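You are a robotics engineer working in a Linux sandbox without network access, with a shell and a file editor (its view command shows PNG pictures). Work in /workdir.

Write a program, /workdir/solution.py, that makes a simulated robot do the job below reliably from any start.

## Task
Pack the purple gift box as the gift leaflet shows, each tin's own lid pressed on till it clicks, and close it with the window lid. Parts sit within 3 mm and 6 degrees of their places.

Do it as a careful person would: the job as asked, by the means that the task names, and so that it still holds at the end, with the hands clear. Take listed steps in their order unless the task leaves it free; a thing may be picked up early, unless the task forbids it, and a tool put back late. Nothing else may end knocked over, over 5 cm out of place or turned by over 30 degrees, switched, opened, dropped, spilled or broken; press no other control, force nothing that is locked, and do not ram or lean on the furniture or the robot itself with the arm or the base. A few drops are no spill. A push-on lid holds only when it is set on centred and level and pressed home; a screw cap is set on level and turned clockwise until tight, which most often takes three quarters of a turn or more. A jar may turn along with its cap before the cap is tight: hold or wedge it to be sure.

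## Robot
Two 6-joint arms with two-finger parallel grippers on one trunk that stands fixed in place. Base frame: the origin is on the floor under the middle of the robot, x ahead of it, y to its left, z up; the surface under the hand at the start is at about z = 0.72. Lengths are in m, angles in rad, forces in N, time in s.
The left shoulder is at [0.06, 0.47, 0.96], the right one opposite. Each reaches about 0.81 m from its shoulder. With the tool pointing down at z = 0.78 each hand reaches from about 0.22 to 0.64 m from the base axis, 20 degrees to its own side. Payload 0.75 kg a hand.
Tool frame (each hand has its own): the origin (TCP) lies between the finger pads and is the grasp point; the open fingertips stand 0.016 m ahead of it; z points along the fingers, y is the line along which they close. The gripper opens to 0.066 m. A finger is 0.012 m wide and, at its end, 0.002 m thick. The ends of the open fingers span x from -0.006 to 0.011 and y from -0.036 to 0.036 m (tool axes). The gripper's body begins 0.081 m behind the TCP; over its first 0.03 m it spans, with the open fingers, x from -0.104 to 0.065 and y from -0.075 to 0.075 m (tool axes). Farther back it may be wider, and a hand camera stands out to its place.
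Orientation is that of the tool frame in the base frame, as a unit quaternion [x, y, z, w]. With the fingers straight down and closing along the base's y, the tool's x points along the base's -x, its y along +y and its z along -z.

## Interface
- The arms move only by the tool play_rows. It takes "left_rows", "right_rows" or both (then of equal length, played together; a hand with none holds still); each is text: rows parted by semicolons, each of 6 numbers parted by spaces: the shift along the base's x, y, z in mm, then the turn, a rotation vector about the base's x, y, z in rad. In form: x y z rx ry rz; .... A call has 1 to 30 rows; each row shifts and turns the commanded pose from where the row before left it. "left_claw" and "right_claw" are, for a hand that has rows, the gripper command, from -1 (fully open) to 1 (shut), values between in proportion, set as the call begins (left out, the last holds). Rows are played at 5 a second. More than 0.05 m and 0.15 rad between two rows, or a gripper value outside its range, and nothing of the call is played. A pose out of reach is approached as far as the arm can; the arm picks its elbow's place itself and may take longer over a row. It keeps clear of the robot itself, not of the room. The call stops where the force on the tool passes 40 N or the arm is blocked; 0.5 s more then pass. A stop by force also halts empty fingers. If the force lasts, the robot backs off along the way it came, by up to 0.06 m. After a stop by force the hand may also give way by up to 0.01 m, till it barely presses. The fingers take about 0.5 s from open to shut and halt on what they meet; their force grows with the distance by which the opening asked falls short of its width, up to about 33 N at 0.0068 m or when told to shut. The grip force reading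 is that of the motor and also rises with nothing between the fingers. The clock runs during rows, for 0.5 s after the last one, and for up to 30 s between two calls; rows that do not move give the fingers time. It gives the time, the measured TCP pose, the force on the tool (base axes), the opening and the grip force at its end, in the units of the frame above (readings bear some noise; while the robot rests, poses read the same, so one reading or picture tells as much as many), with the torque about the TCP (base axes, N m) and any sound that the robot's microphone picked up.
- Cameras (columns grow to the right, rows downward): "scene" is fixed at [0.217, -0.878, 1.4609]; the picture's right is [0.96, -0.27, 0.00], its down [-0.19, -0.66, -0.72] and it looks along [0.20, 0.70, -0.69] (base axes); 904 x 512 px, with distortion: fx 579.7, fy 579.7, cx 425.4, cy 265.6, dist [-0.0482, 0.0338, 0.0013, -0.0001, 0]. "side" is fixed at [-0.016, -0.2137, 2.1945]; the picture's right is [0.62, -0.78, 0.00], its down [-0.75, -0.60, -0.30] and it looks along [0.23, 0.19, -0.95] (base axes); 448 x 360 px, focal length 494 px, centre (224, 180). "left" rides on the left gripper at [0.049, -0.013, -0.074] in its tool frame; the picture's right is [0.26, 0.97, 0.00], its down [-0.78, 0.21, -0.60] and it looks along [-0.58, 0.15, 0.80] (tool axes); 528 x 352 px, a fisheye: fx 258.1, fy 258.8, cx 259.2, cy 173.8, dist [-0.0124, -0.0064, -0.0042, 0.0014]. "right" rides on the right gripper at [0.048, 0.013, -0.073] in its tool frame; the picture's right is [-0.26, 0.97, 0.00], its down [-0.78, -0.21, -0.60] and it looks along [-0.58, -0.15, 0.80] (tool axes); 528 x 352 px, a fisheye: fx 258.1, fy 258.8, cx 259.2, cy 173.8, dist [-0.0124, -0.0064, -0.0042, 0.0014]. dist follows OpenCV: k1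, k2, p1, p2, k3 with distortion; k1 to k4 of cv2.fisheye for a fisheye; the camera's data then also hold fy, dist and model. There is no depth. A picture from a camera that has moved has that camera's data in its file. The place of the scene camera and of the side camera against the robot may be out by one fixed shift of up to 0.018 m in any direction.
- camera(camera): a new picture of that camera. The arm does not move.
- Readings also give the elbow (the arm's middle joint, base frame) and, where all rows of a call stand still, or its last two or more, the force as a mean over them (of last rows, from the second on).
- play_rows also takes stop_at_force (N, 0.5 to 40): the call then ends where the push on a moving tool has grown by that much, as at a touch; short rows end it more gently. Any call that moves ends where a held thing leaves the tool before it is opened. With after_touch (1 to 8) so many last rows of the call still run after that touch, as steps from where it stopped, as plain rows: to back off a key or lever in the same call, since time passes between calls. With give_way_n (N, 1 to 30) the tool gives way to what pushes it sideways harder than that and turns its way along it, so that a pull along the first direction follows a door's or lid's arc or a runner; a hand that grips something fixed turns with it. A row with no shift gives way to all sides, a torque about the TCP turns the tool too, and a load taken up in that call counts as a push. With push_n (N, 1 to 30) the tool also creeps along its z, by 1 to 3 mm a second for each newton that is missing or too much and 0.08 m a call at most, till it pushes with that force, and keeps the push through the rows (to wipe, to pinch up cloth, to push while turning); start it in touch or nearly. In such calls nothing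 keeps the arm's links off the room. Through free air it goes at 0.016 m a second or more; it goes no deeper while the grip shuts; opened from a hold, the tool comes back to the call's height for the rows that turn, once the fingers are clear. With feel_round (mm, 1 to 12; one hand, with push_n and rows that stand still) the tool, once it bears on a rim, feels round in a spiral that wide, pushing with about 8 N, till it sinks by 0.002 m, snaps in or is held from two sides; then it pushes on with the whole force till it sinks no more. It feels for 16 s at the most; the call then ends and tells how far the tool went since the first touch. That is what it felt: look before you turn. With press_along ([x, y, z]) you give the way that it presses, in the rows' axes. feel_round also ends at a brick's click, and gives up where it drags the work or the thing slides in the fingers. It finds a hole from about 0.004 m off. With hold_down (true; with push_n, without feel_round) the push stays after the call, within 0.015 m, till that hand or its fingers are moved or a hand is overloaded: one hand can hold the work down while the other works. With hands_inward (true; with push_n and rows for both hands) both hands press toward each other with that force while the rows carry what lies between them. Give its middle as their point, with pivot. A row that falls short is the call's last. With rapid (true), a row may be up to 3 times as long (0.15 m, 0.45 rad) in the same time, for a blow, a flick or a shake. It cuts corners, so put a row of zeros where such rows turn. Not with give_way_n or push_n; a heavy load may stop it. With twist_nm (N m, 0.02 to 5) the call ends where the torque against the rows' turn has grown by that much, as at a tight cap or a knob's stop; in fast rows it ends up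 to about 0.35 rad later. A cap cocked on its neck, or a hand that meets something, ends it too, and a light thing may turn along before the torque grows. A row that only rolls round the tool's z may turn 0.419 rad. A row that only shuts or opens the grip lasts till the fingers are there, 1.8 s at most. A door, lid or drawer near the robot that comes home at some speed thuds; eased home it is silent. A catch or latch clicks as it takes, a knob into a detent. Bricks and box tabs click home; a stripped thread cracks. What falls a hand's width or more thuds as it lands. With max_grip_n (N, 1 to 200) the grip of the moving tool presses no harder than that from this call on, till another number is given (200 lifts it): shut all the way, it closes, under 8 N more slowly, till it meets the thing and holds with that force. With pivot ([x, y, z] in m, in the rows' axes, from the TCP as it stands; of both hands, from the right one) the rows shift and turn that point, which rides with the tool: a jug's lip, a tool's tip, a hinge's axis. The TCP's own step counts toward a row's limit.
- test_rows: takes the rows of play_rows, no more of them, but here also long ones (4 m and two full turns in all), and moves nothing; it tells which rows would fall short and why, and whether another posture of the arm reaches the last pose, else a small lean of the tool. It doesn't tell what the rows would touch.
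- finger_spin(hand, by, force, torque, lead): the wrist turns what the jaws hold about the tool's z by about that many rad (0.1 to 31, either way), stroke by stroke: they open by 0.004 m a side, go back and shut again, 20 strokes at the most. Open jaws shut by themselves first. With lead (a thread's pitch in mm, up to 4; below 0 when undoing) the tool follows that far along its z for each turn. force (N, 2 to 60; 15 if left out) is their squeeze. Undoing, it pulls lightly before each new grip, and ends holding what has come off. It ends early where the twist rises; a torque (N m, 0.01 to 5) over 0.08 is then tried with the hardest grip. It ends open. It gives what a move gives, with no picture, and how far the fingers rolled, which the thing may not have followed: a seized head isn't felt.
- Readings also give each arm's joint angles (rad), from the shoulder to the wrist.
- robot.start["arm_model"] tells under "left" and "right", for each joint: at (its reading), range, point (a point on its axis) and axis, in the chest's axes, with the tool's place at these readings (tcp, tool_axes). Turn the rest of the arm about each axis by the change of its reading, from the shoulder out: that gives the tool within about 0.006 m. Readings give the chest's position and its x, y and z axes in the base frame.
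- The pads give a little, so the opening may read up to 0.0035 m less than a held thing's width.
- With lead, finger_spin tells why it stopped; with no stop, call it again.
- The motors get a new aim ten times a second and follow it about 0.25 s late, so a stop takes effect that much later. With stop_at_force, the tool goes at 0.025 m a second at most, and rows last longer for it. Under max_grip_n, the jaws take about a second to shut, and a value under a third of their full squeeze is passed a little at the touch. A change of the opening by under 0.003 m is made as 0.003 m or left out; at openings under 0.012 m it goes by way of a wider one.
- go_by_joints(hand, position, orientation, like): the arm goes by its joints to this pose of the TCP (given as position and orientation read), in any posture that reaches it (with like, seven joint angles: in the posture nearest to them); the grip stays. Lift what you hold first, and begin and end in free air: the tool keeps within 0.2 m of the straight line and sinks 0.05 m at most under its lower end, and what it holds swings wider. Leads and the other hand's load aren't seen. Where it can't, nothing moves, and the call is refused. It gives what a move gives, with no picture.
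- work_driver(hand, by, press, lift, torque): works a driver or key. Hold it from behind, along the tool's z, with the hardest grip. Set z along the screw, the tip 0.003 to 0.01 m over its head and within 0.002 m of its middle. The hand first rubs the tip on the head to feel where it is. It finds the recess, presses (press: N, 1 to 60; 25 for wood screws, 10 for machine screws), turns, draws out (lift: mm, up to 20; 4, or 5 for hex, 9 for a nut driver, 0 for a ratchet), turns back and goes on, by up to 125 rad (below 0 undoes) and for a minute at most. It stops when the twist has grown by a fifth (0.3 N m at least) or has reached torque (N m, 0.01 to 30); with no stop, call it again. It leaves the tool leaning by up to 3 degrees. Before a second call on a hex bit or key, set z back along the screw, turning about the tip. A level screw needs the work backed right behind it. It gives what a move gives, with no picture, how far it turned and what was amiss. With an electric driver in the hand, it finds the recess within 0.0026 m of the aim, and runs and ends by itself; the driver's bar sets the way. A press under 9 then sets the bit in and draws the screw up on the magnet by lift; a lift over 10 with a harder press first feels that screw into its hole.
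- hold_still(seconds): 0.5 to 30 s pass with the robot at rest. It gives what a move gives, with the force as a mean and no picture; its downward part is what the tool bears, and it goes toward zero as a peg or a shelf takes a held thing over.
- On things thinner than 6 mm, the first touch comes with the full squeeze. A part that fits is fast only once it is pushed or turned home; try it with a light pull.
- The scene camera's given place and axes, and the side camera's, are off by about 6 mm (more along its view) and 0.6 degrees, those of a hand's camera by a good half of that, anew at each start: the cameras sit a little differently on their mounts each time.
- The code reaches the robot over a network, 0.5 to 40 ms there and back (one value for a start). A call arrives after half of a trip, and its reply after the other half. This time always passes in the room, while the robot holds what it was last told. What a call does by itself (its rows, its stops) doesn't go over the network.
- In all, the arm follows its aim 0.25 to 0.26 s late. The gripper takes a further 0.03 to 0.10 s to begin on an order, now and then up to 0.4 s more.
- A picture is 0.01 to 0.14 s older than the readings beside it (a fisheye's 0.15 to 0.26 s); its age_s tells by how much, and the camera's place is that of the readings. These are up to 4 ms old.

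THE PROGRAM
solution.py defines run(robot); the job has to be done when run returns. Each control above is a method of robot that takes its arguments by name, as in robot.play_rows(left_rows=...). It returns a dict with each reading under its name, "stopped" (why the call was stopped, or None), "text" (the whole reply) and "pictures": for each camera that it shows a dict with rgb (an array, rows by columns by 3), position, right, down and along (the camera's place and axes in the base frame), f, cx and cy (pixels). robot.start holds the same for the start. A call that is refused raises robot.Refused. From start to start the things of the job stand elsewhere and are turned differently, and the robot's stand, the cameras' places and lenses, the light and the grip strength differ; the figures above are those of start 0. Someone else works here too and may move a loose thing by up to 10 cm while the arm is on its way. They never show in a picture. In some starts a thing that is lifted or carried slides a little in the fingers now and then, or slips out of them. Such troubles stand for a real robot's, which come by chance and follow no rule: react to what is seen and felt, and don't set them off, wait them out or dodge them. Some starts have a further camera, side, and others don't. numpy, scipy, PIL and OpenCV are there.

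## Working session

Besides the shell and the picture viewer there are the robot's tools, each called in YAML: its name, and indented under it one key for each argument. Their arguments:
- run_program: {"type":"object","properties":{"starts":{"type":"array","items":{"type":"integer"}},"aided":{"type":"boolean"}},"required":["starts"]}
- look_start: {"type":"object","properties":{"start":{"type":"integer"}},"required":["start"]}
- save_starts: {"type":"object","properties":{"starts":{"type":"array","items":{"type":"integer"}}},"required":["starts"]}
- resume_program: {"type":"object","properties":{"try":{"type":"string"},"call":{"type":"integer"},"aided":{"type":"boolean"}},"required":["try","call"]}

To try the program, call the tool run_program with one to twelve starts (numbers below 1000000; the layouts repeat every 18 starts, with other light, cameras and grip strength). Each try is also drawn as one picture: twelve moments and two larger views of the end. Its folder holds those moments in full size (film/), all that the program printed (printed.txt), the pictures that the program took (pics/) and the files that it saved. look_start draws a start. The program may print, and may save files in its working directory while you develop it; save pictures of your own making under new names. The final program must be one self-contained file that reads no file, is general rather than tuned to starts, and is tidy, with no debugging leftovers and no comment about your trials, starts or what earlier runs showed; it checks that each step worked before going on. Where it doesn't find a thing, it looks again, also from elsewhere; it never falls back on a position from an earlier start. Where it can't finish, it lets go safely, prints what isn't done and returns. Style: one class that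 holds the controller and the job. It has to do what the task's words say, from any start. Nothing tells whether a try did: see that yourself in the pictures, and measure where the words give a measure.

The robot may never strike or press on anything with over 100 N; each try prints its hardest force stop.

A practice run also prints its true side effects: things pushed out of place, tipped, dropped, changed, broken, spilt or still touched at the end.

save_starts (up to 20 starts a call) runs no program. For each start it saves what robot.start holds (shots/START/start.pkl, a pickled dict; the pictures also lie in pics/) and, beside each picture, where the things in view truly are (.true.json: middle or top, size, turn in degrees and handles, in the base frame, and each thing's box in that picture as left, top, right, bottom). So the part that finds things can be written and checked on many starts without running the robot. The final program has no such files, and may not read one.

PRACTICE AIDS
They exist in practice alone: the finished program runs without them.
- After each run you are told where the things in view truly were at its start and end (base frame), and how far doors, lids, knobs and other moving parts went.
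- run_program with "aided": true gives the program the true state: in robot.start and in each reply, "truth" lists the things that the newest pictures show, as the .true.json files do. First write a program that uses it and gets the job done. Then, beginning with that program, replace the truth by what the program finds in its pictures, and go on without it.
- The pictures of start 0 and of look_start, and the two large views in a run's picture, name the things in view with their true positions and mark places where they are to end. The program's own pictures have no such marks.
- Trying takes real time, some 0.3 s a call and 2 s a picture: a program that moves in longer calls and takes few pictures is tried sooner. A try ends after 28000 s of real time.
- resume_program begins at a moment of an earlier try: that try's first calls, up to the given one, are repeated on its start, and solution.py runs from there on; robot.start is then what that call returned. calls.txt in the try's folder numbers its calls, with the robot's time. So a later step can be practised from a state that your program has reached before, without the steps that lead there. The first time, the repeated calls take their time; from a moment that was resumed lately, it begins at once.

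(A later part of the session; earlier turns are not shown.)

```bash
cd /workdir && cat src/b_arm.py
```

```text
    # ---------------------------------------------------------------- kinematics

    def read_links(self, hand):
        model = self.robot.start["arm_model"][hand]
        used = [0, 1, 3, 4, 5, 6]
        chest = np.array(self.robot.start["chest position"]).round(3)
        points = np.array(model["point"])[used] + chest
        tcp = np.array(model["tcp"]) + chest
        axes, at = np.array(model["axis"])[used], np.array(model["at"])[used]
        upper, fore, last = points[2] - points[1], points[4] - points[2], tcp - points[4]
        side = np.cross(UP, points[4] - points[1])
        signs = np.sign((axes * [UP, side, side, fore, side, last]).sum(1))
        lengths = np.linalg.norm([upper, fore, last], axis=1)
        out = np.cross(side, UP) / np.linalg.norm(side)
        self.links[hand] = dict(
            shoulder=points[1], lengths=lengths, signs=signs,
            crook=np.arctan2(upper @ out, upper[2]) - at[1] * signs[1],
            limits=np.sort(np.array(model["range"])[used] * signs[:, None], axis=1))

    def forward(self, hand, q, at=None):
        """The tool's pose at the joint angles q, and the Jacobian of the TCP or of another point."""
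        link = self.links[hand]
        waist = turn([0, 0, q[0]])
        fore = waist @ turn([0, q[1] + q[2], 0])
        rolled = fore @ turn([0, 0, q[3]])
        tool = rolled @ turn([0, q[4], 0]) @ turn([0, 0, q[5]])
        upper = q[1] + link["crook"]
        elbow = link["shoulder"] + link["lengths"][0] * (waist @ [np.sin(upper), 0, np.cos(upper)])
        wrist = elbow + link["lengths"][1] * fore[:, 2]
        tcp = wrist + link["lengths"][2] * tool[:, 2]
        axes = np.array([UP, waist[:, 1], waist[:, 1], fore[:, 2], rolled[:, 1], tool[:, 2]])
        origins = np.array([link["shoulder"], link["shoulder"], elbow, wrist, wrist, wrist])
        return frame(tool, tcp), np.r_[np.cross(axes, (tcp if at is None else at) - origins).T, axes.T]

    def solve(self, hand, pose):
        """Joint angles for a tool pose (elbow up), and how far the wrist is from the shoulder."""
        link = self.links[hand]
        a, b, c = link["lengths"]
        wrist = pose[:3, 3] - c * pose[:3, 2] - link["shoulder"]
        span = np.linalg.norm(wrist)
        bend = np.arccos(np.clip((span ** 2 - a * a - b * b) / (2 * a * b), -1, 1))
        waist = np.arctan2(wrist[1], wrist[0])
        upper = np.arctan2(np.hypot(*wrist[:2]), wrist[2]) - np.arctan2(b * np.sin(bend), a + b * np.cos(bend))
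        m = (turn([0, 0, waist]) @ turn([0, upper + bend, 0])).T @ pose[:3, :3]
        q = [waist, upper - link["crook"], bend + link["crook"], np.arctan2(m[1, 2], m[0, 2]),
             np.arccos(np.clip(m[2, 2], -1, 1)), np.arctan2(m[2, 1], -m[2, 0])]
        return np.array(q), span

    def joints_for(self, hand, pose):
        """The joint readings at which the tool truly has this pose."""
        return self.solve(hand, pose)[0] - self.errors[hand][:6]

    def slack(self, hand, pose):
        """Positive where the pose is well within reach: the least margin, in metres of stretch."""
        q, span = self.solve(hand, pose)
        q = q - self.errors[hand][:6]
        limits = self.links[hand]["limits"]
        spare = min(np.min(q - limits[:, 0]), np.min(limits[:, 1] - q)) - 0.08
        spare = min(spare, 1.3 - abs(q[3]), q[4] - 0.3)
        return min(self.links[hand]["lengths"][:2].sum() - 0.008 - span, span - 0.2, spare * 0.2)

    def read_tool(self, hand):
        axes = Rotation.from_quat(self.reading[hand + "_orientation"]).as_matrix()
        return frame(axes, self.reading[hand + "_position"])

    def joints(self, hand):
        """The joint angles that agree best with all that the arm reads."""
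        q = np.array(self.reading[hand + "_joint angles"])[[0, 1, 3, 4, 5, 6]] * self.links[hand]["signs"]
        pose, jacobian = self.forward(hand, q)
        weights = np.array([0.00015] * 3 + [0.0012] * 3) ** -2
        information = jacobian.T @ (jacobian * weights[:, None]) + np.eye(6) / 0.0006 ** 2
        return q + np.linalg.solve(information, jacobian.T @ (weights * difference(self.read_tool(hand), pose)))

    def tool(self, hand):
        """The true pose of the tool."""
        return self.forward(hand, self.joints(hand) + self.errors[hand][:6])[0]

    # ---------------------------------------------------------------- motion

    def band(self, hand, q):
        """Middle and half width of the lead that the command needs over the joints to move them."""
        load = -self.forward(hand, q)[1][2, 1] / 0.55
        half = FRICTION.copy()
        half[1] *= 0.25 + 0.75 * load
        return np.array([0, -0.024 * load, -0.006, 0, 0, 0]), half

    def adopt_command(self, hand):
        """Takes the arm's present pose as its commanded one, as after a stop."""
        self.command[hand] = self.read_tool(hand)
        self.aim[hand] = self.joints(hand)
        self.bias[hand] = np.zeros(6)
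        self.heading[hand] = np.zeros(6)

    def rebase(self, hand, pose=None):
        """Goes to a pose by the joints, after which the commanded pose is known exactly."""
        pose = self.read_tool(hand) if pose is None else pose
        quaternion = Rotation.from_matrix(pose[:3, :3]).as_quat()
        self.reading = self.robot.go_by_joints(hand=hand, position=pose[:3, 3].tolist(), orientation=quaternion.tolist())
        self.adopt_command(hand)
        self.command[hand], self.aim[hand] = pose, self.solve(hand, pose)[0]

    def play(self, hand, aims, **options):
        """Plays one row for each set of commanded joint angles; False if the arm was stopped."""
        for first in range(0, len(aims), 30):
            rows = []
            for aim in aims[first:first + 30]:
                pose = self.forward(hand, aim)[0]
                step = difference(pose, self.command[hand]) * [1000, 1000, 1000, 1, 1, 1]
                rows.append(" ".join("%.5f" % value for value in step))
                self.command[hand], self.aim[hand] = pose, aim
            self.reading = self.robot.play_rows(**{hand + "_rows": ";".join(rows)}, **options)
            if self.reading["stopped"] or "out of reach" in self.reading["text"]:
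                self.adopt_command(hand)
                return False
        return True

    def spaced(self, hand, aims, stride):
        """The way through these joint aims, cut into rows of at most the given length."""
        rows, last = [], self.aim[hand]
        for aim in aims:
            jacobian = self.forward(hand, (last + aim) / 2)[1]
            step = jacobian @ (aim - last)
            count = max(np.linalg.norm(step[:3]) / stride, np.linalg.norm(step[3:]) / 0.125,
                        np.abs(aim - last).max() / 0.14, 1)
            count = int(np.ceil(count))
            rows += [last + (aim - last) * (i + 1) / count for i in range(count)]
            last = aim
        return rows

    def follow(self, hand, path, stride=0.035, rest=0, learn=True, **options):
        """Moves through a list of joint readings, leading each joint by its friction."""
        start = last = self.joints(hand)
        heading, aims = self.heading[hand].copy(), []
        for q in path:
            moving = np.abs(q - last) > 0.0004
            heading[moving] = np.sign(q - last)[moving]
            middle, half = self.band(hand, q)
            aim = q + middle + heading * half + self.bias[hand]
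            aim[2] = max(aim[2], self.links[hand]["crook"] + 0.17)
            aims.append(aim)
            last = q
        rows = self.spaced(hand, aims, stride)
        if not self.play(hand, rows + rows[-1:] * rest, **options):
            return False
        q = self.joints(hand)
        middle, half = self.band(hand, q)
        self.heading[hand] = heading
        if learn:
            self.bias[hand] = self.aim[hand] - q - middle - heading * half
        return True

    def line(self, hand, goal, start=None):
        """Joint readings along the straight way to a pose."""
        start = self.tool(hand) if start is None else start
        step = difference(goal, start)
        count = int(np.ceil(max(np.linalg.norm(step[:3]) / 0.03, np.linalg.norm(step[3:]) / 0.12, 1)))
        return [self.joints_for(hand, nudged(start, step * (i + 1) / count)) for i in range(count)]

    def travel(self, hand, goal, height):
        """Rises to the height, crosses over by the joints and comes down on the goal."""
        here = self.tool(hand)
        first = self.raised(hand, here, height)
        second = self.raised(hand, goal, height)
        a, b = self.joints_for(hand, first), self.joints_for(hand, second)
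        count = int(np.ceil(max(np.abs(b - a).max() / 0.12, np.linalg.norm(first[:3, 3] - second[:3, 3]) / 0.03, 1)))
        path = self.line(hand, first) if first[2, 3] > here[2, 3] + 0.002 else []
        for share in np.arange(1, count + 1) / count:
            q = a + (b - a) * share
            pose, jacobian = self.forward(hand, q + self.errors[hand][:6])
            q[1] += max(0, min(first[2, 3], second[2, 3]) - pose[2, 3]) / jacobian[2, 1]
            path.append(q)
        if second[2, 3] > goal[2, 3] + 0.002:
            path += self.line(hand, goal, second)
        return self.follow(hand, path, rest=1)

    def raised(self, hand, pose, height):
        """The pose lifted to a height, and drawn in as far as the arm's reach calls for."""
        if pose[2, 3] >= height:
            return pose
        return self.drawn_in(hand, frame(pose[:3, :3], [*pose[:2, 3], height]))

    def drawn_in(self, hand, pose):
        link = self.links[hand]
        wrist = pose[:3, 3] - link["lengths"][2] * pose[:3, 2] - link["shoulder"]
        limit = np.sqrt((link["lengths"][:2].sum() - 0.009) ** 2 - wrist[2] ** 2)
        excess = max(0, 1 - limit / np.hypot(*wrist[:2]))
        return frame(pose[:3, :3], pose[:3, 3] - excess * wrist * [1, 1, 0])

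    def settle(self, hand, goal, tolerance=0.0005, vertical=0.002, tries=5):
        """Corrects the tool's place till it is over the goal; gives the error that is left."""
        for attempt in range(tries + 1):
            error = difference(goal, self.tool(hand))
            near = np.hypot(*error[:2]) < tolerance and abs(error[2]) < vertical
            if attempt == tries or (near and np.linalg.norm(error[3:]) < 0.015):
                return error
            self.follow(hand, self.line(hand, goal), stride=0.012, rest=1)

    def grip(self, hand, width, force=None, rows=3):
        options = {hand + "_claw": float(np.clip(1 - 2 * width / OPEN, -1, 1))}
        if force is not None:
            options["max_grip_n"] = force
        self.play(hand, [self.aim[hand]] * rows, **options)
        return self.reading[hand + "_opening"]
```

```bash
cd /workdir && cat src/c_box.py
```

```text
    # ---------------------------------------------------------------- cameras and calibration

    def look(self, camera):
        """A new picture, with the camera's true pose as far as it is known."""
        view = dict(self.robot.camera(camera=camera)["pictures"][camera], camera=camera)
        axes = np.column_stack([view["right"], view["down"], view["along"]])
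        view["pose"] = frame(Rotation.from_matrix(axes).as_matrix(), view["position"])
        if camera in HANDS:
            view["joints"] = self.joints(camera)
            view["opening"] = self.reading[camera + "_opening"]
            view["mount"] = inverse(self.forward(camera, view["joints"])[0]) @ view["pose"]
            view["tool"], view["pose"] = self.camera_pose(view)
        self.prepare(view)
        return view

    def camera_pose(self, view):
        errors = self.errors[view["camera"]]
        tool = self.forward(view["camera"], view["joints"] + errors[:6])[0]
        return tool, tool @ view["mount"] @ frame(turn(errors[9:]), errors[6:9])

    def prepare(self, view):
        """Takes the camera's colour cast out, by the table's green, and marks what the fingers leave free."""
        rgb = cv2.GaussianBlur(view["rgb"].astype(np.float32), (0, 0), 0.6)
        if view["camera"] not in self.balance:
            seen = sample(rgb, pixels(view, plane(flat(0.5, 0, TABLE), 0.15, 0.55, 0.005))).reshape(-1, 3)
            seen = seen[seen.min(1) > 35]
            order = np.argsort(seen[:, 1] / seen[:, 0])
            green = np.median(seen[order[len(order) * 72 // 100:len(order) * 95 // 100]], axis=0)
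            self.balance[view["camera"]] = (TABLE_COLOUR * green[1] / green).astype(np.float32)
        view["smooth"] = rgb = rgb * self.balance[view["camera"]]
        view["layers"] = np.dstack([rgb[..., 1], rgb[..., 1] - rgb[..., 2]])
        r, g, b = cv2.split(cv2.GaussianBlur(rgb, (0, 0), 0.7) + 4)
        view["purple"] = ((r > 1.2 * g) & (b > 1.15 * g) & (b > 0.7 * r)).astype(np.float32)
        view["cream"] = ((g > 100) & (r > 0.97 * g) & (r < 1.22 * g) & (b > 0.66 * g)).astype(np.float32)
        view["free"] = np.ones(g.shape, np.uint8)
        if view["camera"] in HANDS:
            rows, columns = np.indices(g.shape)
            view["free"][(np.hypot(rows - view["cy"], columns - view["cx"]) > 255) | (rows > 320)] = 0
            for side in (1, -1):
                corners = (FINGER + [0, view["opening"] / 2, 0]) * [1, side, 1]
                blank(view["free"], pixels(view, apply(view["tool"], polygon(corners))))

    @staticmethod
    def hidden(view, points, bodies):
        """Which points the round parts (shape, pose) hide from the camera."""
        rays = view["pose"][:3, 3] - points
        covered = np.zeros(len(points), bool)
        for shape, pose in bodies:
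            middle = apply(pose, shape.height / 2 * UP)
            low, high = (np.maximum(middle[2] + side * shape.height / 2 - points[:, 2], 0) / rays[:, 2] for side in (-1, 1))
            nearest = ((middle - points) * rays)[:, :2].sum(1) / ((rays[:, :2] ** 2).sum(1) + 1e-9)
            gaps = (points + np.clip(nearest, low, high)[:, None] * rays - middle)[:, :2]
            covered |= np.linalg.norm(gaps, axis=1) < shape.radius + 0.0015
        return covered

    def search_box(self, view, centre, span, yaws):
        """Matches the pattern of the cream insert and the purple about it; gives the best score and pose."""
        step = 0.003
        spots = plane(np.eye(4), 0.144, 0.144, step)
        grid = plane(flat(*centre[:2], INSERT), span + 0.144, span + 0.144, step)
        seen = sample((view["cream"] - view["purple"]) * view["free"], pixels(view, grid))
        empty = [not any(part["pocket"] == i for part in self.packed()) for i in range(len(POCKETS))]
        best = (-1.0, None)
        for yaw in yaws:
            local = (spots @ turn([0, 0, yaw]))[..., :2]
            holes = np.linalg.norm(local[..., None, :] - POCKETS[:, :2], axis=-1) < POCKETS[:, 2]
            inside = (np.abs(local) < CARD[:2]).all(-1)
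            cream = inside & ~holes.any(-1)
            purple = holes[..., empty].any(-1) | (~inside & (np.abs(local) < FLANGE[:2]).all(-1))
            scores = cv2.matchTemplate(seen, np.float32(cream / cream.sum() - purple / purple.sum()), cv2.TM_CCORR) / 2
            row, column = np.unravel_index(scores.argmax(), scores.shape)
            if scores[row, column] > best[0]:
                best = (scores[row, column], flat(*grid[row + len(spots) // 2, column + len(spots) // 2], yaw))
        return best

    @staticmethod
    def edge_profiles(view, image, points, tangents, outward, reach):
        """Slopes of an image across the given model edges, every half pixel out to the reach."""
        uv = pixels(view, points)
        along = pixels(view, points + 1e-4 * tangents) - uv
        normals = np.c_[along[:, 1], -along[:, 0]] / np.linalg.norm(along, axis=1)[:, None]
        normals *= np.sign((normals * (pixels(view, points + 1e-4 * outward) - uv)).sum(1))[:, None]
        offsets = np.arange(-reach - 1, reach + 1.01, 0.5)
        values = sample(image, uv[:, None] + offsets[:, None] * normals[:, None])
        inside = sample(view["free"], uv[:, None] + offsets[::2, None] * normals[:, None]).all(1)
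        return uv, normals, offsets[2:-2], values[:, 4:] - values[:, :-4], inside

    @staticmethod
    def peaks(offsets, slopes):
        k = slopes[:, 1:-1].argmax(1) + 1
        rows = np.arange(len(k))
        a, b, c = slopes[rows, k - 1], slopes[rows, k], slopes[rows, k + 1]
        return offsets[k] + 0.25 * np.clip((a - c) / np.minimum(a - 2 * b + c, -1e-6), -1, 1), b

    @staticmethod
    def align(view, pose, points, targets, normals, scale, prior, belief):
        """Moves a pose till its points show on the edges found; gives it, the misses and their weight."""
        for _ in range(4):
            world = apply(pose, points)
            uv = pixels(view, world)
            misses = ((uv - targets) * normals).sum(1)
            pull = np.stack([((pixels(view, world + 1e-5 * e) - uv) * normals).sum(1) for e in np.eye(3)], 1) / 1e-5
            jacobian = np.c_[pull, np.cross(world - pose[:3, 3], pull)]
            weights = 1 / (1 + (misses / scale) ** 2) ** 2
            information = jacobian.T @ (jacobian * weights[:, None])
            step = np.linalg.solve(information + belief,
                                   belief @ difference(prior, pose) - jacobian.T @ (weights * misses))
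            pose = nudged(pose, step)
        return pose, misses, information

    def fit_edges(self, view, model, guess, belief, reaches, bodies=()):
        """Draws a pose onto its model's edges; gives it, its information and how many edge points fit, of how many."""
        pose = guess
        for reach in reaches:
            points, rising, layers = model(apply(inverse(pose), view["pose"][:3, 3]))
            world, rising = apply(pose, points), rising @ pose[:3, :3].T
            uv, normals, offsets, slopes, seen = self.edge_profiles(
                view, view["layers"], world, np.cross(pose[:3, 2], rising), rising, reach)
            shifts, strength = self.peaks(offsets, slopes[np.arange(len(layers)), :, layers])
            seen &= ~self.hidden(view, world + 0.002 * rising, bodies)
            good = seen & (strength > np.array([18, 9])[layers])
            if good.sum() < 20:
                return guess, np.zeros((6, 6)), 0, seen.sum()
            targets = uv + shifts[:, None] * normals
            pose, misses, information = self.align(
                view, pose, points[good], targets[good], normals[good], reach / 2, guess, belief)
        return pose, information, (np.abs(misses) < 0.8).sum(), seen.sum()

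    @staticmethod
    def box_edges(eye):
        """The box's edges as seen from the eye: points, the way the layer rises across them, and which layer."""
        around = np.tile(ring(32), (len(POCKETS), 1))
        rims = np.repeat(POCKETS, 32, axis=0)
        rims = rims * [1, 1, 0] + around * rims[:, 2:]
        card, outward = rectangle(*CARD)
        wall, flange = rectangle(*WALL)[0], rectangle(*FLANGE)[0]
        slope = ((wall - eye) * outward).sum(1) / eye[2]
        outline = np.where(slope[:, None] > 0.46, wall, flange)
        inside = slope > 0.05
        rims_seen = (np.abs(rims + (eye - rims) * WALL[2] / eye[2])[:, :2] < np.array(CARD[:2]) - 0.002).all(1)
        points = np.r_[rims[rims_seen], card[inside], outline[inside]]
        layers = np.arange(len(points)) >= len(points) - inside.sum()
        return points, np.r_[around[rims_seen], -outward[inside], outward[inside]], layers.astype(int)

    @staticmethod
    def cover_edges(eye):
        """The same for the window lid: its outline and the ribbon."""
        outline, outward = rectangle(*COVER[:2], count=30)
        beyond = ((eye - outline) * outward).sum(1)
        outline[beyond > 0, 2] = -COVER[2]
        along = np.r_[np.linspace(-0.107, -0.05, 12), np.linspace(0.05, 0.107, 12)]
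        behind_bow = np.abs(along + (eye[0] - along) * 0.022 / eye[2]) < 0.046
        along = along[~behind_bow]
        ribbon = np.array([[x, side * RIBBON, 0] for side in (1, -1) for x in along]).reshape(-1, 3)
        points = np.r_[outline, ribbon]
        return points, np.r_[outward, -ribbon * [0, 1 / RIBBON, 0]], np.ones(len(points), int)

    def add_sighting(self, view, pose, information):
        """Refines the arms' joint offsets, the cameras' mounts and the box's place with one more sighting."""
        arm = np.r_[np.c_[np.eye(3), -skew(pose[:3, 3] - view["tool"][:3, 3])], np.c_[np.zeros((3, 3)), np.eye(3)]]
        noise = np.linalg.inv(information + np.eye(6)) * 0.6 ** 2
        noise += arm @ np.diag(np.r_[[0.0003] * 3, [0.0015] * 3] ** 2) @ arm.T
        sighting = dict(camera=view["camera"], joints=view["joints"], mount=view["mount"], place=len(self.places) - 1,
                        seen=inverse(view["pose"]) @ pose, whiten=np.linalg.inv(np.linalg.cholesky(noise)))
        if self.places:
            miss, jacobian = self.sighting_miss(sighting)
            surprise = miss @ np.linalg.solve(np.eye(6) + jacobian @ self.covariance @ jacobian.T, miss)
            self.note("surprise %.0f" % surprise)
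        if not self.places or surprise > 80 or np.linalg.norm(pose[:2, 3] - self.places[-1][:2]) > 0.05:
            sighting["place"] += 1
            self.places.append(np.array([*pose[:2, 3], yaw_of(pose)]))
        self.sightings.append(sighting)
        self.adjust()

    def sighting_miss(self, sighting):
        """How a sighting disagrees with the present estimates, and how that changes with them."""
        hand = sighting["camera"]
        camera = self.camera_pose(sighting)[1]
        pose = camera @ sighting["seen"]
        x, y, yaw = self.places[sighting["place"]]
        jacobian = np.zeros((6, 24 + 3 * len(self.places)))
        first = 12 * HANDS.index(hand)
        jacobian[:, first:first + 6] = self.forward(hand, sighting["joints"] + self.errors[hand][:6], pose[:3, 3])[1]
        jacobian[:3, first + 6:first + 9] = jacobian[3:, first + 9:first + 12] = camera[:3, :3]
        jacobian[:3, first + 9:first + 12] = -skew(pose[:3, 3] - camera[:3, 3]) @ camera[:3, :3]
        jacobian[[0, 1, 5], 24 + 3 * sighting["place"] + np.arange(3)] = -1
        return sighting["whiten"] @ difference(pose, flat(x, y, INSERT, yaw)), sighting["whiten"] @ jacobian

    def adjust(self):
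        spread = np.array([0.02, 0.007, 0.007, 0.05, 0.01, 0.04, 0.003, 0.003, 0.006, 0.006, 0.006, 0.006])
        stiffness = np.r_[np.tile(spread ** -2, 2), np.ones(3 * len(self.places))]
        for _ in range(3):
            information = np.diag(stiffness)
            gradient = stiffness * np.r_[self.errors["left"], self.errors["right"], np.zeros(len(stiffness) - 24)]
            for sighting in self.sightings:
                miss, jacobian = self.sighting_miss(sighting)
                weight = 1 / max(1.0, np.linalg.norm(miss) / 4)
                information += weight * jacobian.T @ jacobian
                gradient += weight * jacobian.T @ miss
            self.covariance = np.linalg.inv(information)
            step = -self.covariance @ gradient
            for index, hand in enumerate(HANDS):
                self.errors[hand] = self.errors[hand] + step[12 * index:12 * index + 12]
            self.places = list(np.array(self.places) + step[24:].reshape(-1, 3))
        x, y, yaw = self.places[-1]
        self.move_box(flat(x, y, INSERT, yaw))

    def move_box(self, pose):
        self.box = flat(*pose[:2, 3], INSERT, yaw_of(pose))
        for part in self.packed():
            part["pose"] = self.box @ part["seat"]

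    def packed(self):
        return [part for part in self.parts if part["seat"] is not None]

    def bodies(self):
        return [(part["shape"], part["pose"]) for part in self.parts if part["pose"] is not None]

    def viewpoint(self, hand, target, distance, swing=0.0, leans=(-0.25, -0.1, 0.05, 0.2, 0.35)):
        """A pose from which the hand's camera sees the target clear of the fingers, at the first lean in reach."""
        toward = target[:2] - self.links[hand]["shoulder"][:2]
        for lean in leans:
            axes = attitude(np.arctan2(toward[1], toward[0]) + swing, lean)
            tcp = target - distance * axes @ [-0.25, 0, 0.97] - axes @ [0.049, 0, -0.074]
            tcp[2] = max(tcp[2], CRUISE)
            if self.slack(hand, frame(axes, tcp)) > 0.01:
                break
        return self.drawn_in(hand, frame(axes, tcp))

    def sight_box(self, hand):
        """Looks for the box from where the hand is, near its last place and then further off; True if it is seen."""
        view = self.look(hand)
        for span, spread in ((0.045, 0.2), (0.15, 1.2)):
            score, guess = self.search_box(view, self.box[:3, 3], span, yaw_of(self.box) + np.arange(-spread, spread, 0.05))
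            carried = [(part["shape"], guess @ part["seat"]) for part in self.packed()]
            pose, information, fitting, seen = self.fit_edges(
                view, self.box_edges, guess, firmness([0.02] * 3 + [0.05] * 3), (9, 7, 5, 3, 2, 2), carried)
            self.note("sight", hand, span, "%.2f" % score, fitting, seen, difference(pose, self.box) * 1000)
            if fitting > max(110, 0.55 * seen):
                self.add_sighting(view, pose, information)
                return True
        return False

    def find_box(self, hand):
        """Looks for the box all over the table: from the fixed camera, then from the hand."""
        for spot in (None, (0.45, 0.0), (0.35, 0.0), (0.58, 0.0), (0.45, 0.2), (0.45, -0.2)):
            if spot is not None:
                self.travel(hand, self.viewpoint(hand, np.array([*spot, TABLE]), 0.33), CRUISE)
            view = self.look("scene" if spot is None else hand)
            yaws = np.arange(-1.2, 1.2, 0.08) + yaw_of(self.box) if self.packed() else np.arange(0, 2 * np.pi, 0.08)
            score, pose = self.search_box(view, [0.48, 0.0], 0.27, yaws)
            self.note("find", "%.2f" % score, pose[:2, 3] * 1000, np.degrees(yaw_of(pose)))
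            if score > 0.3:
                self.move_box(pose)
                self.travel(hand, self.viewpoint(hand, self.box[:3, 3], 0.27, leans=(0.1, 0.25)), CRUISE)
                if self.sight_box(hand):
                    return
        raise RuntimeError("the gift box is not to be seen")

    def revisit_box(self, hand):
        """Measures the box's place anew from above."""
        self.travel(hand, self.viewpoint(hand, self.box[:3, 3], 0.25, leans=(-0.1, 0.1, 0.25)), CRUISE)
        if not self.sight_box(hand):
            self.find_box(hand)

    def calibrate(self, hand):
        """Looks at the box from several sides to learn where the hand and its camera truly are."""
        for distance, swing, lean in ((0.22, -1.3, -0.15), (0.2, -2.6, -0.5), (0.25, -1.5, 0.1), (0.2, -0.3, 0.4),
                                      (0.19, 0.2, -0.2), (0.22, 1.3, 0.0), (0.25, 2.6, -0.2), (0.2, 2.3, -0.55),
                                      (0.19, 0.7, 0.25)):
            goal = self.viewpoint(hand, self.box[:3, 3], distance, swing, [lean])
            if self.slack(hand, goal) > 0:
                self.travel(hand, goal, CRUISE)
                self.sight_box(hand)
```

```bash
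cd /workdir && cat src/d_parts.py src/e_plan.py src/z_dev.py
```

```text
    # ---------------------------------------------------------------- measuring the round parts

    @staticmethod
    def visible_edges(view, shape, pose, count=60):
        """Points of a part's edge circles that the camera can see, and their outward directions."""
        eye = apply(inverse(pose), view["pose"][:3, 3])
        around, mouth = ring(count), shape.edges[0][1]
        points, outward = [], []
        for height, radius, side in shape.edges:
            circle = around * radius + height * UP
            at_top = circle + (eye - circle) * (shape.height - height) / (eye[2] - height)
            seen = side * (np.hypot(*at_top.T[:2]) - mouth) >= abs(side) * 0.002
            if side > 0:
                seen &= around @ eye > radius + 0.004
            points.append(circle[seen])
            outward.append(around[seen])
        return np.concatenate(points), np.concatenate(outward)

    @staticmethod
    def edge_field(view):
        """For each pixel, how strong its edge is and which way it runs (as a doubled angle)."""
        if "field" not in view:
            image = cv2.GaussianBlur(view["smooth"], (0, 0), 0.6)
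            dx, dy = cv2.Sobel(image, -1, 1, 0) / 4, cv2.Sobel(image, -1, 0, 1) / 4
            field = np.dstack([(dx * dx - dy * dy).sum(2), (2 * dx * dy).sum(2)])
            size = np.linalg.norm(field, axis=2, keepdims=True) + 1e-6
            view["field"] = field / size * np.sqrt(size) / (np.sqrt(size) + 14)
        return view["field"]

    def match_part(self, view, shape, poses, costs, reach):
        """Slides each pose's edges over the picture, up to reach pixels; gives the best score and pose."""
        field, free = self.edge_field(view), view["free"].astype(np.float32)
        layers = np.pad(np.dstack([field * free[..., None], free]), ((100, 100), (100, 100), (0, 0)))
        size = 2 * reach + 1
        best = (-1.0, poses[0])
        for pose, cost in zip(poses, costs):
            points, outward = self.visible_edges(view, shape, pose)
            world = apply(pose, points)
            uv = pixels(view, world)
            along = pixels(view, world + 1e-4 * np.cross(UP, outward) @ pose[:3, :3].T) - uv
            angles = 2 * np.arctan2(along[:, 0], -along[:, 1])
            corners = np.clip(np.round(uv).astype(int) + 100 - reach, 0, np.array(layers.shape[1::-1]) - size)
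            windows = np.array([layers[v:v + size, u:u + size] for u, v in corners])
            total = np.tensordot(np.cos(angles), windows[..., 0], 1) + np.tensordot(np.sin(angles), windows[..., 1], 1)
            scores = total / np.maximum(windows[..., 2].sum(0), 0.5 * len(points)) - cost
            row, column = np.unravel_index(scores.argmax(), scores.shape)
            if scores[row, column] > best[0]:
                best = (scores[row, column], self.shifted(view, pose, shape.height, [column - reach, row - reach]))
        return best

    @staticmethod
    def shifted(view, pose, height, shift):
        """The pose moved level so that its point at the given height shows shifted by so many pixels."""
        spots = apply(pose, height * UP) + np.array([[0, 0, 0], [1e-4, 0, 0], [0, 1e-4, 0]])
        uv = pixels(view, spots)
        step = np.linalg.solve((uv[1:] - uv[0]).T / 1e-4, shift)
        return nudged(pose, np.r_[step, np.zeros(4)])

    def fit_part(self, view, shape, pose, prior, belief):
        """Draws a part's pose onto its edges; gives it and the share of its visible edges that fit."""
        for reach in (2.5, 2, 1.5):
            points, outward = self.visible_edges(view, shape, pose)
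            outward = outward @ pose[:3, :3].T
            uv, normals, offsets, slopes, free = self.edge_profiles(
                view, view["smooth"], apply(pose, points), np.cross(pose[:3, 2], outward), outward, reach)
            shifts, strength = self.peaks(offsets, np.linalg.norm(slopes, axis=2))
            good = free & (strength > 9) & (np.abs(shifts) < reach - 0.3)
            if good.sum() < 12:
                return pose, 0.0
            targets = uv + shifts[:, None] * normals
            pose, misses, _ = self.align(view, pose, points[good], targets[good], normals[good], 1.2, prior, belief)
        return pose, (np.abs(misses) < 0.8).sum() / max(free.sum(), 30)

    def measure_part(self, view, shape, spot, reach=0.012):
        """The pose of a part that stands, level or tilted, with its top near the spot; and the fit's score."""
        poses, costs = [], []
        leans = [np.zeros(3)] + list(ring(8) * 0.17) + list(ring(12) * 0.34)
        for lean in leans:
            for foot in (0.0, MAT) if not lean.any() else (MAT / 2 + 0.001,):
                axes = turn(lean)
                poses.append(frame(axes, [*(spot[:2] - shape.height * axes[:2, 2]), TABLE + foot]))
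                costs.append(0.1 * np.linalg.norm(lean))
        distance = np.linalg.norm(view["pose"][:3, 3] - apply(poses[0], shape.height * UP))
        score, pose = self.match_part(view, shape, poses, costs, int(reach / distance * view["f"]))
        belief = firmness([0.01, 0.01, 0.002, 0.08, 0.08, 0.001], lever=shape.height * pose[:3, 2])
        pose, share = self.fit_part(view, shape, pose, pose, belief)
        return pose, score, share

    def measure_held(self, view, shape, held):
        """A held part's pose in the tool's frame, allowing for a slip; and how well it fits."""
        tool = view["tool"]
        pinch = np.array([0, 0, TIP - 0.005])
        poses, costs = [], []
        for drop in (0.0, 0.003, 0.006, -0.003):
            for swing in (0.0, -0.08, 0.08, -0.17, 0.17, -0.3, 0.3):
                slip = frame(turn([0, swing, 0]), pinch + drop * UP) @ frame(np.eye(3), -pinch)
                poses.append(tool @ slip @ held)
                costs.append(0.15 * abs(swing) + 8 * abs(drop))
        score, pose = self.match_part(view, shape, poses, costs, 9)
        belief = firmness([0.003, 0.0007, 0.001, 0.01, 0.04, 0.01], tool[:3, :3], apply(tool, pinch) - pose[:3, 3])
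        pose, share = self.fit_part(view, shape, pose, pose, belief)
        return inverse(tool) @ pose, score, share
    # ---------------------------------------------------------------- choosing how to stand the hand

    @staticmethod
    def hull(width):
        """Points on the outside of the fingers, the camera and the gripper's body (tool axes)."""
        back = np.array([0, 0.004, 0.008, 0.014, 0.022, 0.034, 0.05])
        finger = [[x * (0.006 + 0.15 * b), side * (width / 2 + y * (0.002 + 0.5 * b)), TIP - b]
                  for b in back for x in (-1, 0, 1) for y in (0, 1) for side in (-1, 1)]
        body = [[x, y, -0.079] for x in np.linspace(-0.104, 0.066, 7) for y in np.linspace(-0.075, 0.075, 6)]
        camera = [[x, y, -0.066] for x in (0.035, 0.066) for y in (-0.03, 0, 0.03)]
        return np.array(finger), np.array(body + camera)

    def obstacles(self, but=()):
        """What stands about, as upright cylinders: x, y, radius, top."""
        rows = [[*apply(part["pose"], part["shape"].height / 2 * UP)[:2], part["shape"].radius,
                 apply(part["pose"], part["shape"].height * UP)[2]]
                for part in self.parts if part["pose"] is not None and not any(part is other for other in but)]
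        wall = apply(self.box, polygon(np.array([[-1, -1, 0], [1, -1, 0], [1, 1, 0], [-1, 1, 0]]) * [0.106, 0.081, 0], 36))
        return np.array(rows + [[x, y, 0.002, TABLE + 0.02] for x, y, _ in wall])

    def hindrance(self, hand, tool, width, obstacles):
        """How awkward a pose is, by reach and by what the hand comes near; above 1 it won't do."""
        slack = min(self.slack(hand, tool), self.slack(hand, nudged(tool, np.r_[0.03 * UP, 0, 0, 0])))
        if slack < 0:
            return 2.0 - slack
        cost = 0.6 * max(0, 1 - slack / 0.03) ** 2
        for points, room in zip(self.hull(width), (0.004, 0.015)):
            points = apply(tool, points)
            beside = np.linalg.norm(points[:, None, :2] - obstacles[:, :2], axis=2) - obstacles[:, 2]
            gap = np.maximum(beside, points[:, None, 2] - obstacles[:, 3]).min()
            cost += 0.8 * max(0, 1 - gap / room) ** 2
        return cost

    @staticmethod
    def grasp_pose(shape, pose, yaw, lean):
        """The tool's pose with its fingertips on a part."""
        axes = turn(np.cross(UP, pose[:3, 2])) @ attitude(yaw, lean)
        pinch = apply(pose, (shape.tips + 0.005 + 0.003 * abs(lean)) * UP)
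        return frame(axes, pinch - (TIP - 0.005) * axes[:, 2])

    def best_grasp(self, hand, shape, pose, lean, width, obstacles):
        """The least awkward way to have the fingers on a part at this lean: cost and yaw."""
        toward = pose[:2, 3] - self.links[hand]["shoulder"][:2]
        outward = np.arctan2(toward[1], toward[0])
        return min((self.hindrance(hand, self.grasp_pose(shape, pose, outward + swing, lean), width, obstacles)
                    + 0.04 * abs(swing), outward + swing) for swing in np.arange(-11, 12) * 0.25)

    def plan_move(self, hand, part, target):
        """Cost, yaw and lean of the best grasp that takes a part to the target pose."""
        shape, obstacles = part["shape"], self.obstacles([part])
        options = []
        for lean in (0.0, 0.15, -0.15, 0.3, -0.3, 0.42):
            taking, yaw = self.best_grasp(hand, shape, part["pose"], lean, self.gape(shape), obstacles)
            leaving = self.best_grasp(hand, shape, target, lean, 2 * shape.radius + 0.005, obstacles)[0]
            options.append((max(taking, leaving) + 0.3 * min(taking, leaving) + 0.5 * abs(lean), yaw, lean))
        return min(options)

    @staticmethod
    def gape(shape):
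        return min(OPEN, 2 * shape.radius + 0.014)

    def plan_release(self, hand, part, held, target):
        """Cost and pose of the held part at the target, turned about its axis as suits the hand best."""
        obstacles, options = self.obstacles([part]), []
        for spin in np.arange(32) * np.pi / 16:
            pose = target @ flat(0, 0, 0, spin)
            tool = pose @ inverse(held)
            cost = self.hindrance(hand, tool, 2 * part["shape"].radius + 0.005, obstacles)
            options.append((cost + 0.04 * abs(self.solve(hand, tool)[0][5]), pose))
        return min(options, key=lambda option: option[0])

import pickle, time
np.set_printoptions(precision=1, suppress=True, linewidth=200)
class Dev(Packer):
    def __init__(s, robot):
        s.pics=[]; s.moves=[]; s.tag=''; s.truth=robot.start.get('truth'); s.lines=[]
        super().__init__(robot)
    def note(s,*a):
        s.lines.append('[%.0f] '%s.reading['clock']+' '.join(str(x) for x in a))
    def look(s,camera):
        rob=s.robot
        class W:
            def camera(_,camera):
                r=rob.camera(camera=camera); s.truth=r.get('truth'); return r
        s.robot=W()
        try: v=super().look(camera)
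        finally: s.robot=rob
        s.pics.append(dict({k:x for k,x in v.items() if k in('rgb','f','fy','cx','cy','dist','model','camera','pose','tool','joints','mount','opening')},tag=s.tag,truth=s.truth,clock=s.reading['clock'],box=s.box))
        s.note('pic',len(s.pics)-1,camera,s.tag)
        return v
    def play(s,hand,aims,**o):
        q0=s.joints(hand); ok=super().play(hand,aims,**o)
        s.moves.append((hand,q0,aims[-1],s.joints(hand),ok,{k:v for k,v in s.reading.items() if k not in('truth','pictures')},o))
        t=s.reading['text']
        if not ok or not t.startswith('clock') or 'heard' in s.reading: s.note('!!',s.reading['stopped'],[l for l in t.split('\n') if not l.startswith(('left_','right_','chest','clock')) and 'joints allow' not in l])
        return ok
    def things(s,name): return [t for t in s.truth if name in t['name']]
    def save(s):
        pickle.dump(dict(pics=s.pics,moves=s.moves,errors=s.errors,balance=s.balance,places=s.places,sightings=s.sightings,cov=s.covariance,links=s.links,start={k:v for k,v in s.robot.start.items() if k!='pictures'}),open('log.pkl','wb'))
        open('log.txt','w').write('\n'.join(s.lines)+'\n')
def run(robot):
    s=Dev(robot)
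    try: job(s)
    finally: s.save()
KEY={'cup':'cup','refill':'refill','melt':'melt','tube':'tube','candle':'tin','lid':'lid'}
def kind_of(name): return [KEY[k] for k in KEY if k in name][0]
def home(h): return frame(attitude(0,0),[0.33,0.47*(1 if h=='left' else -1),0.98])
```

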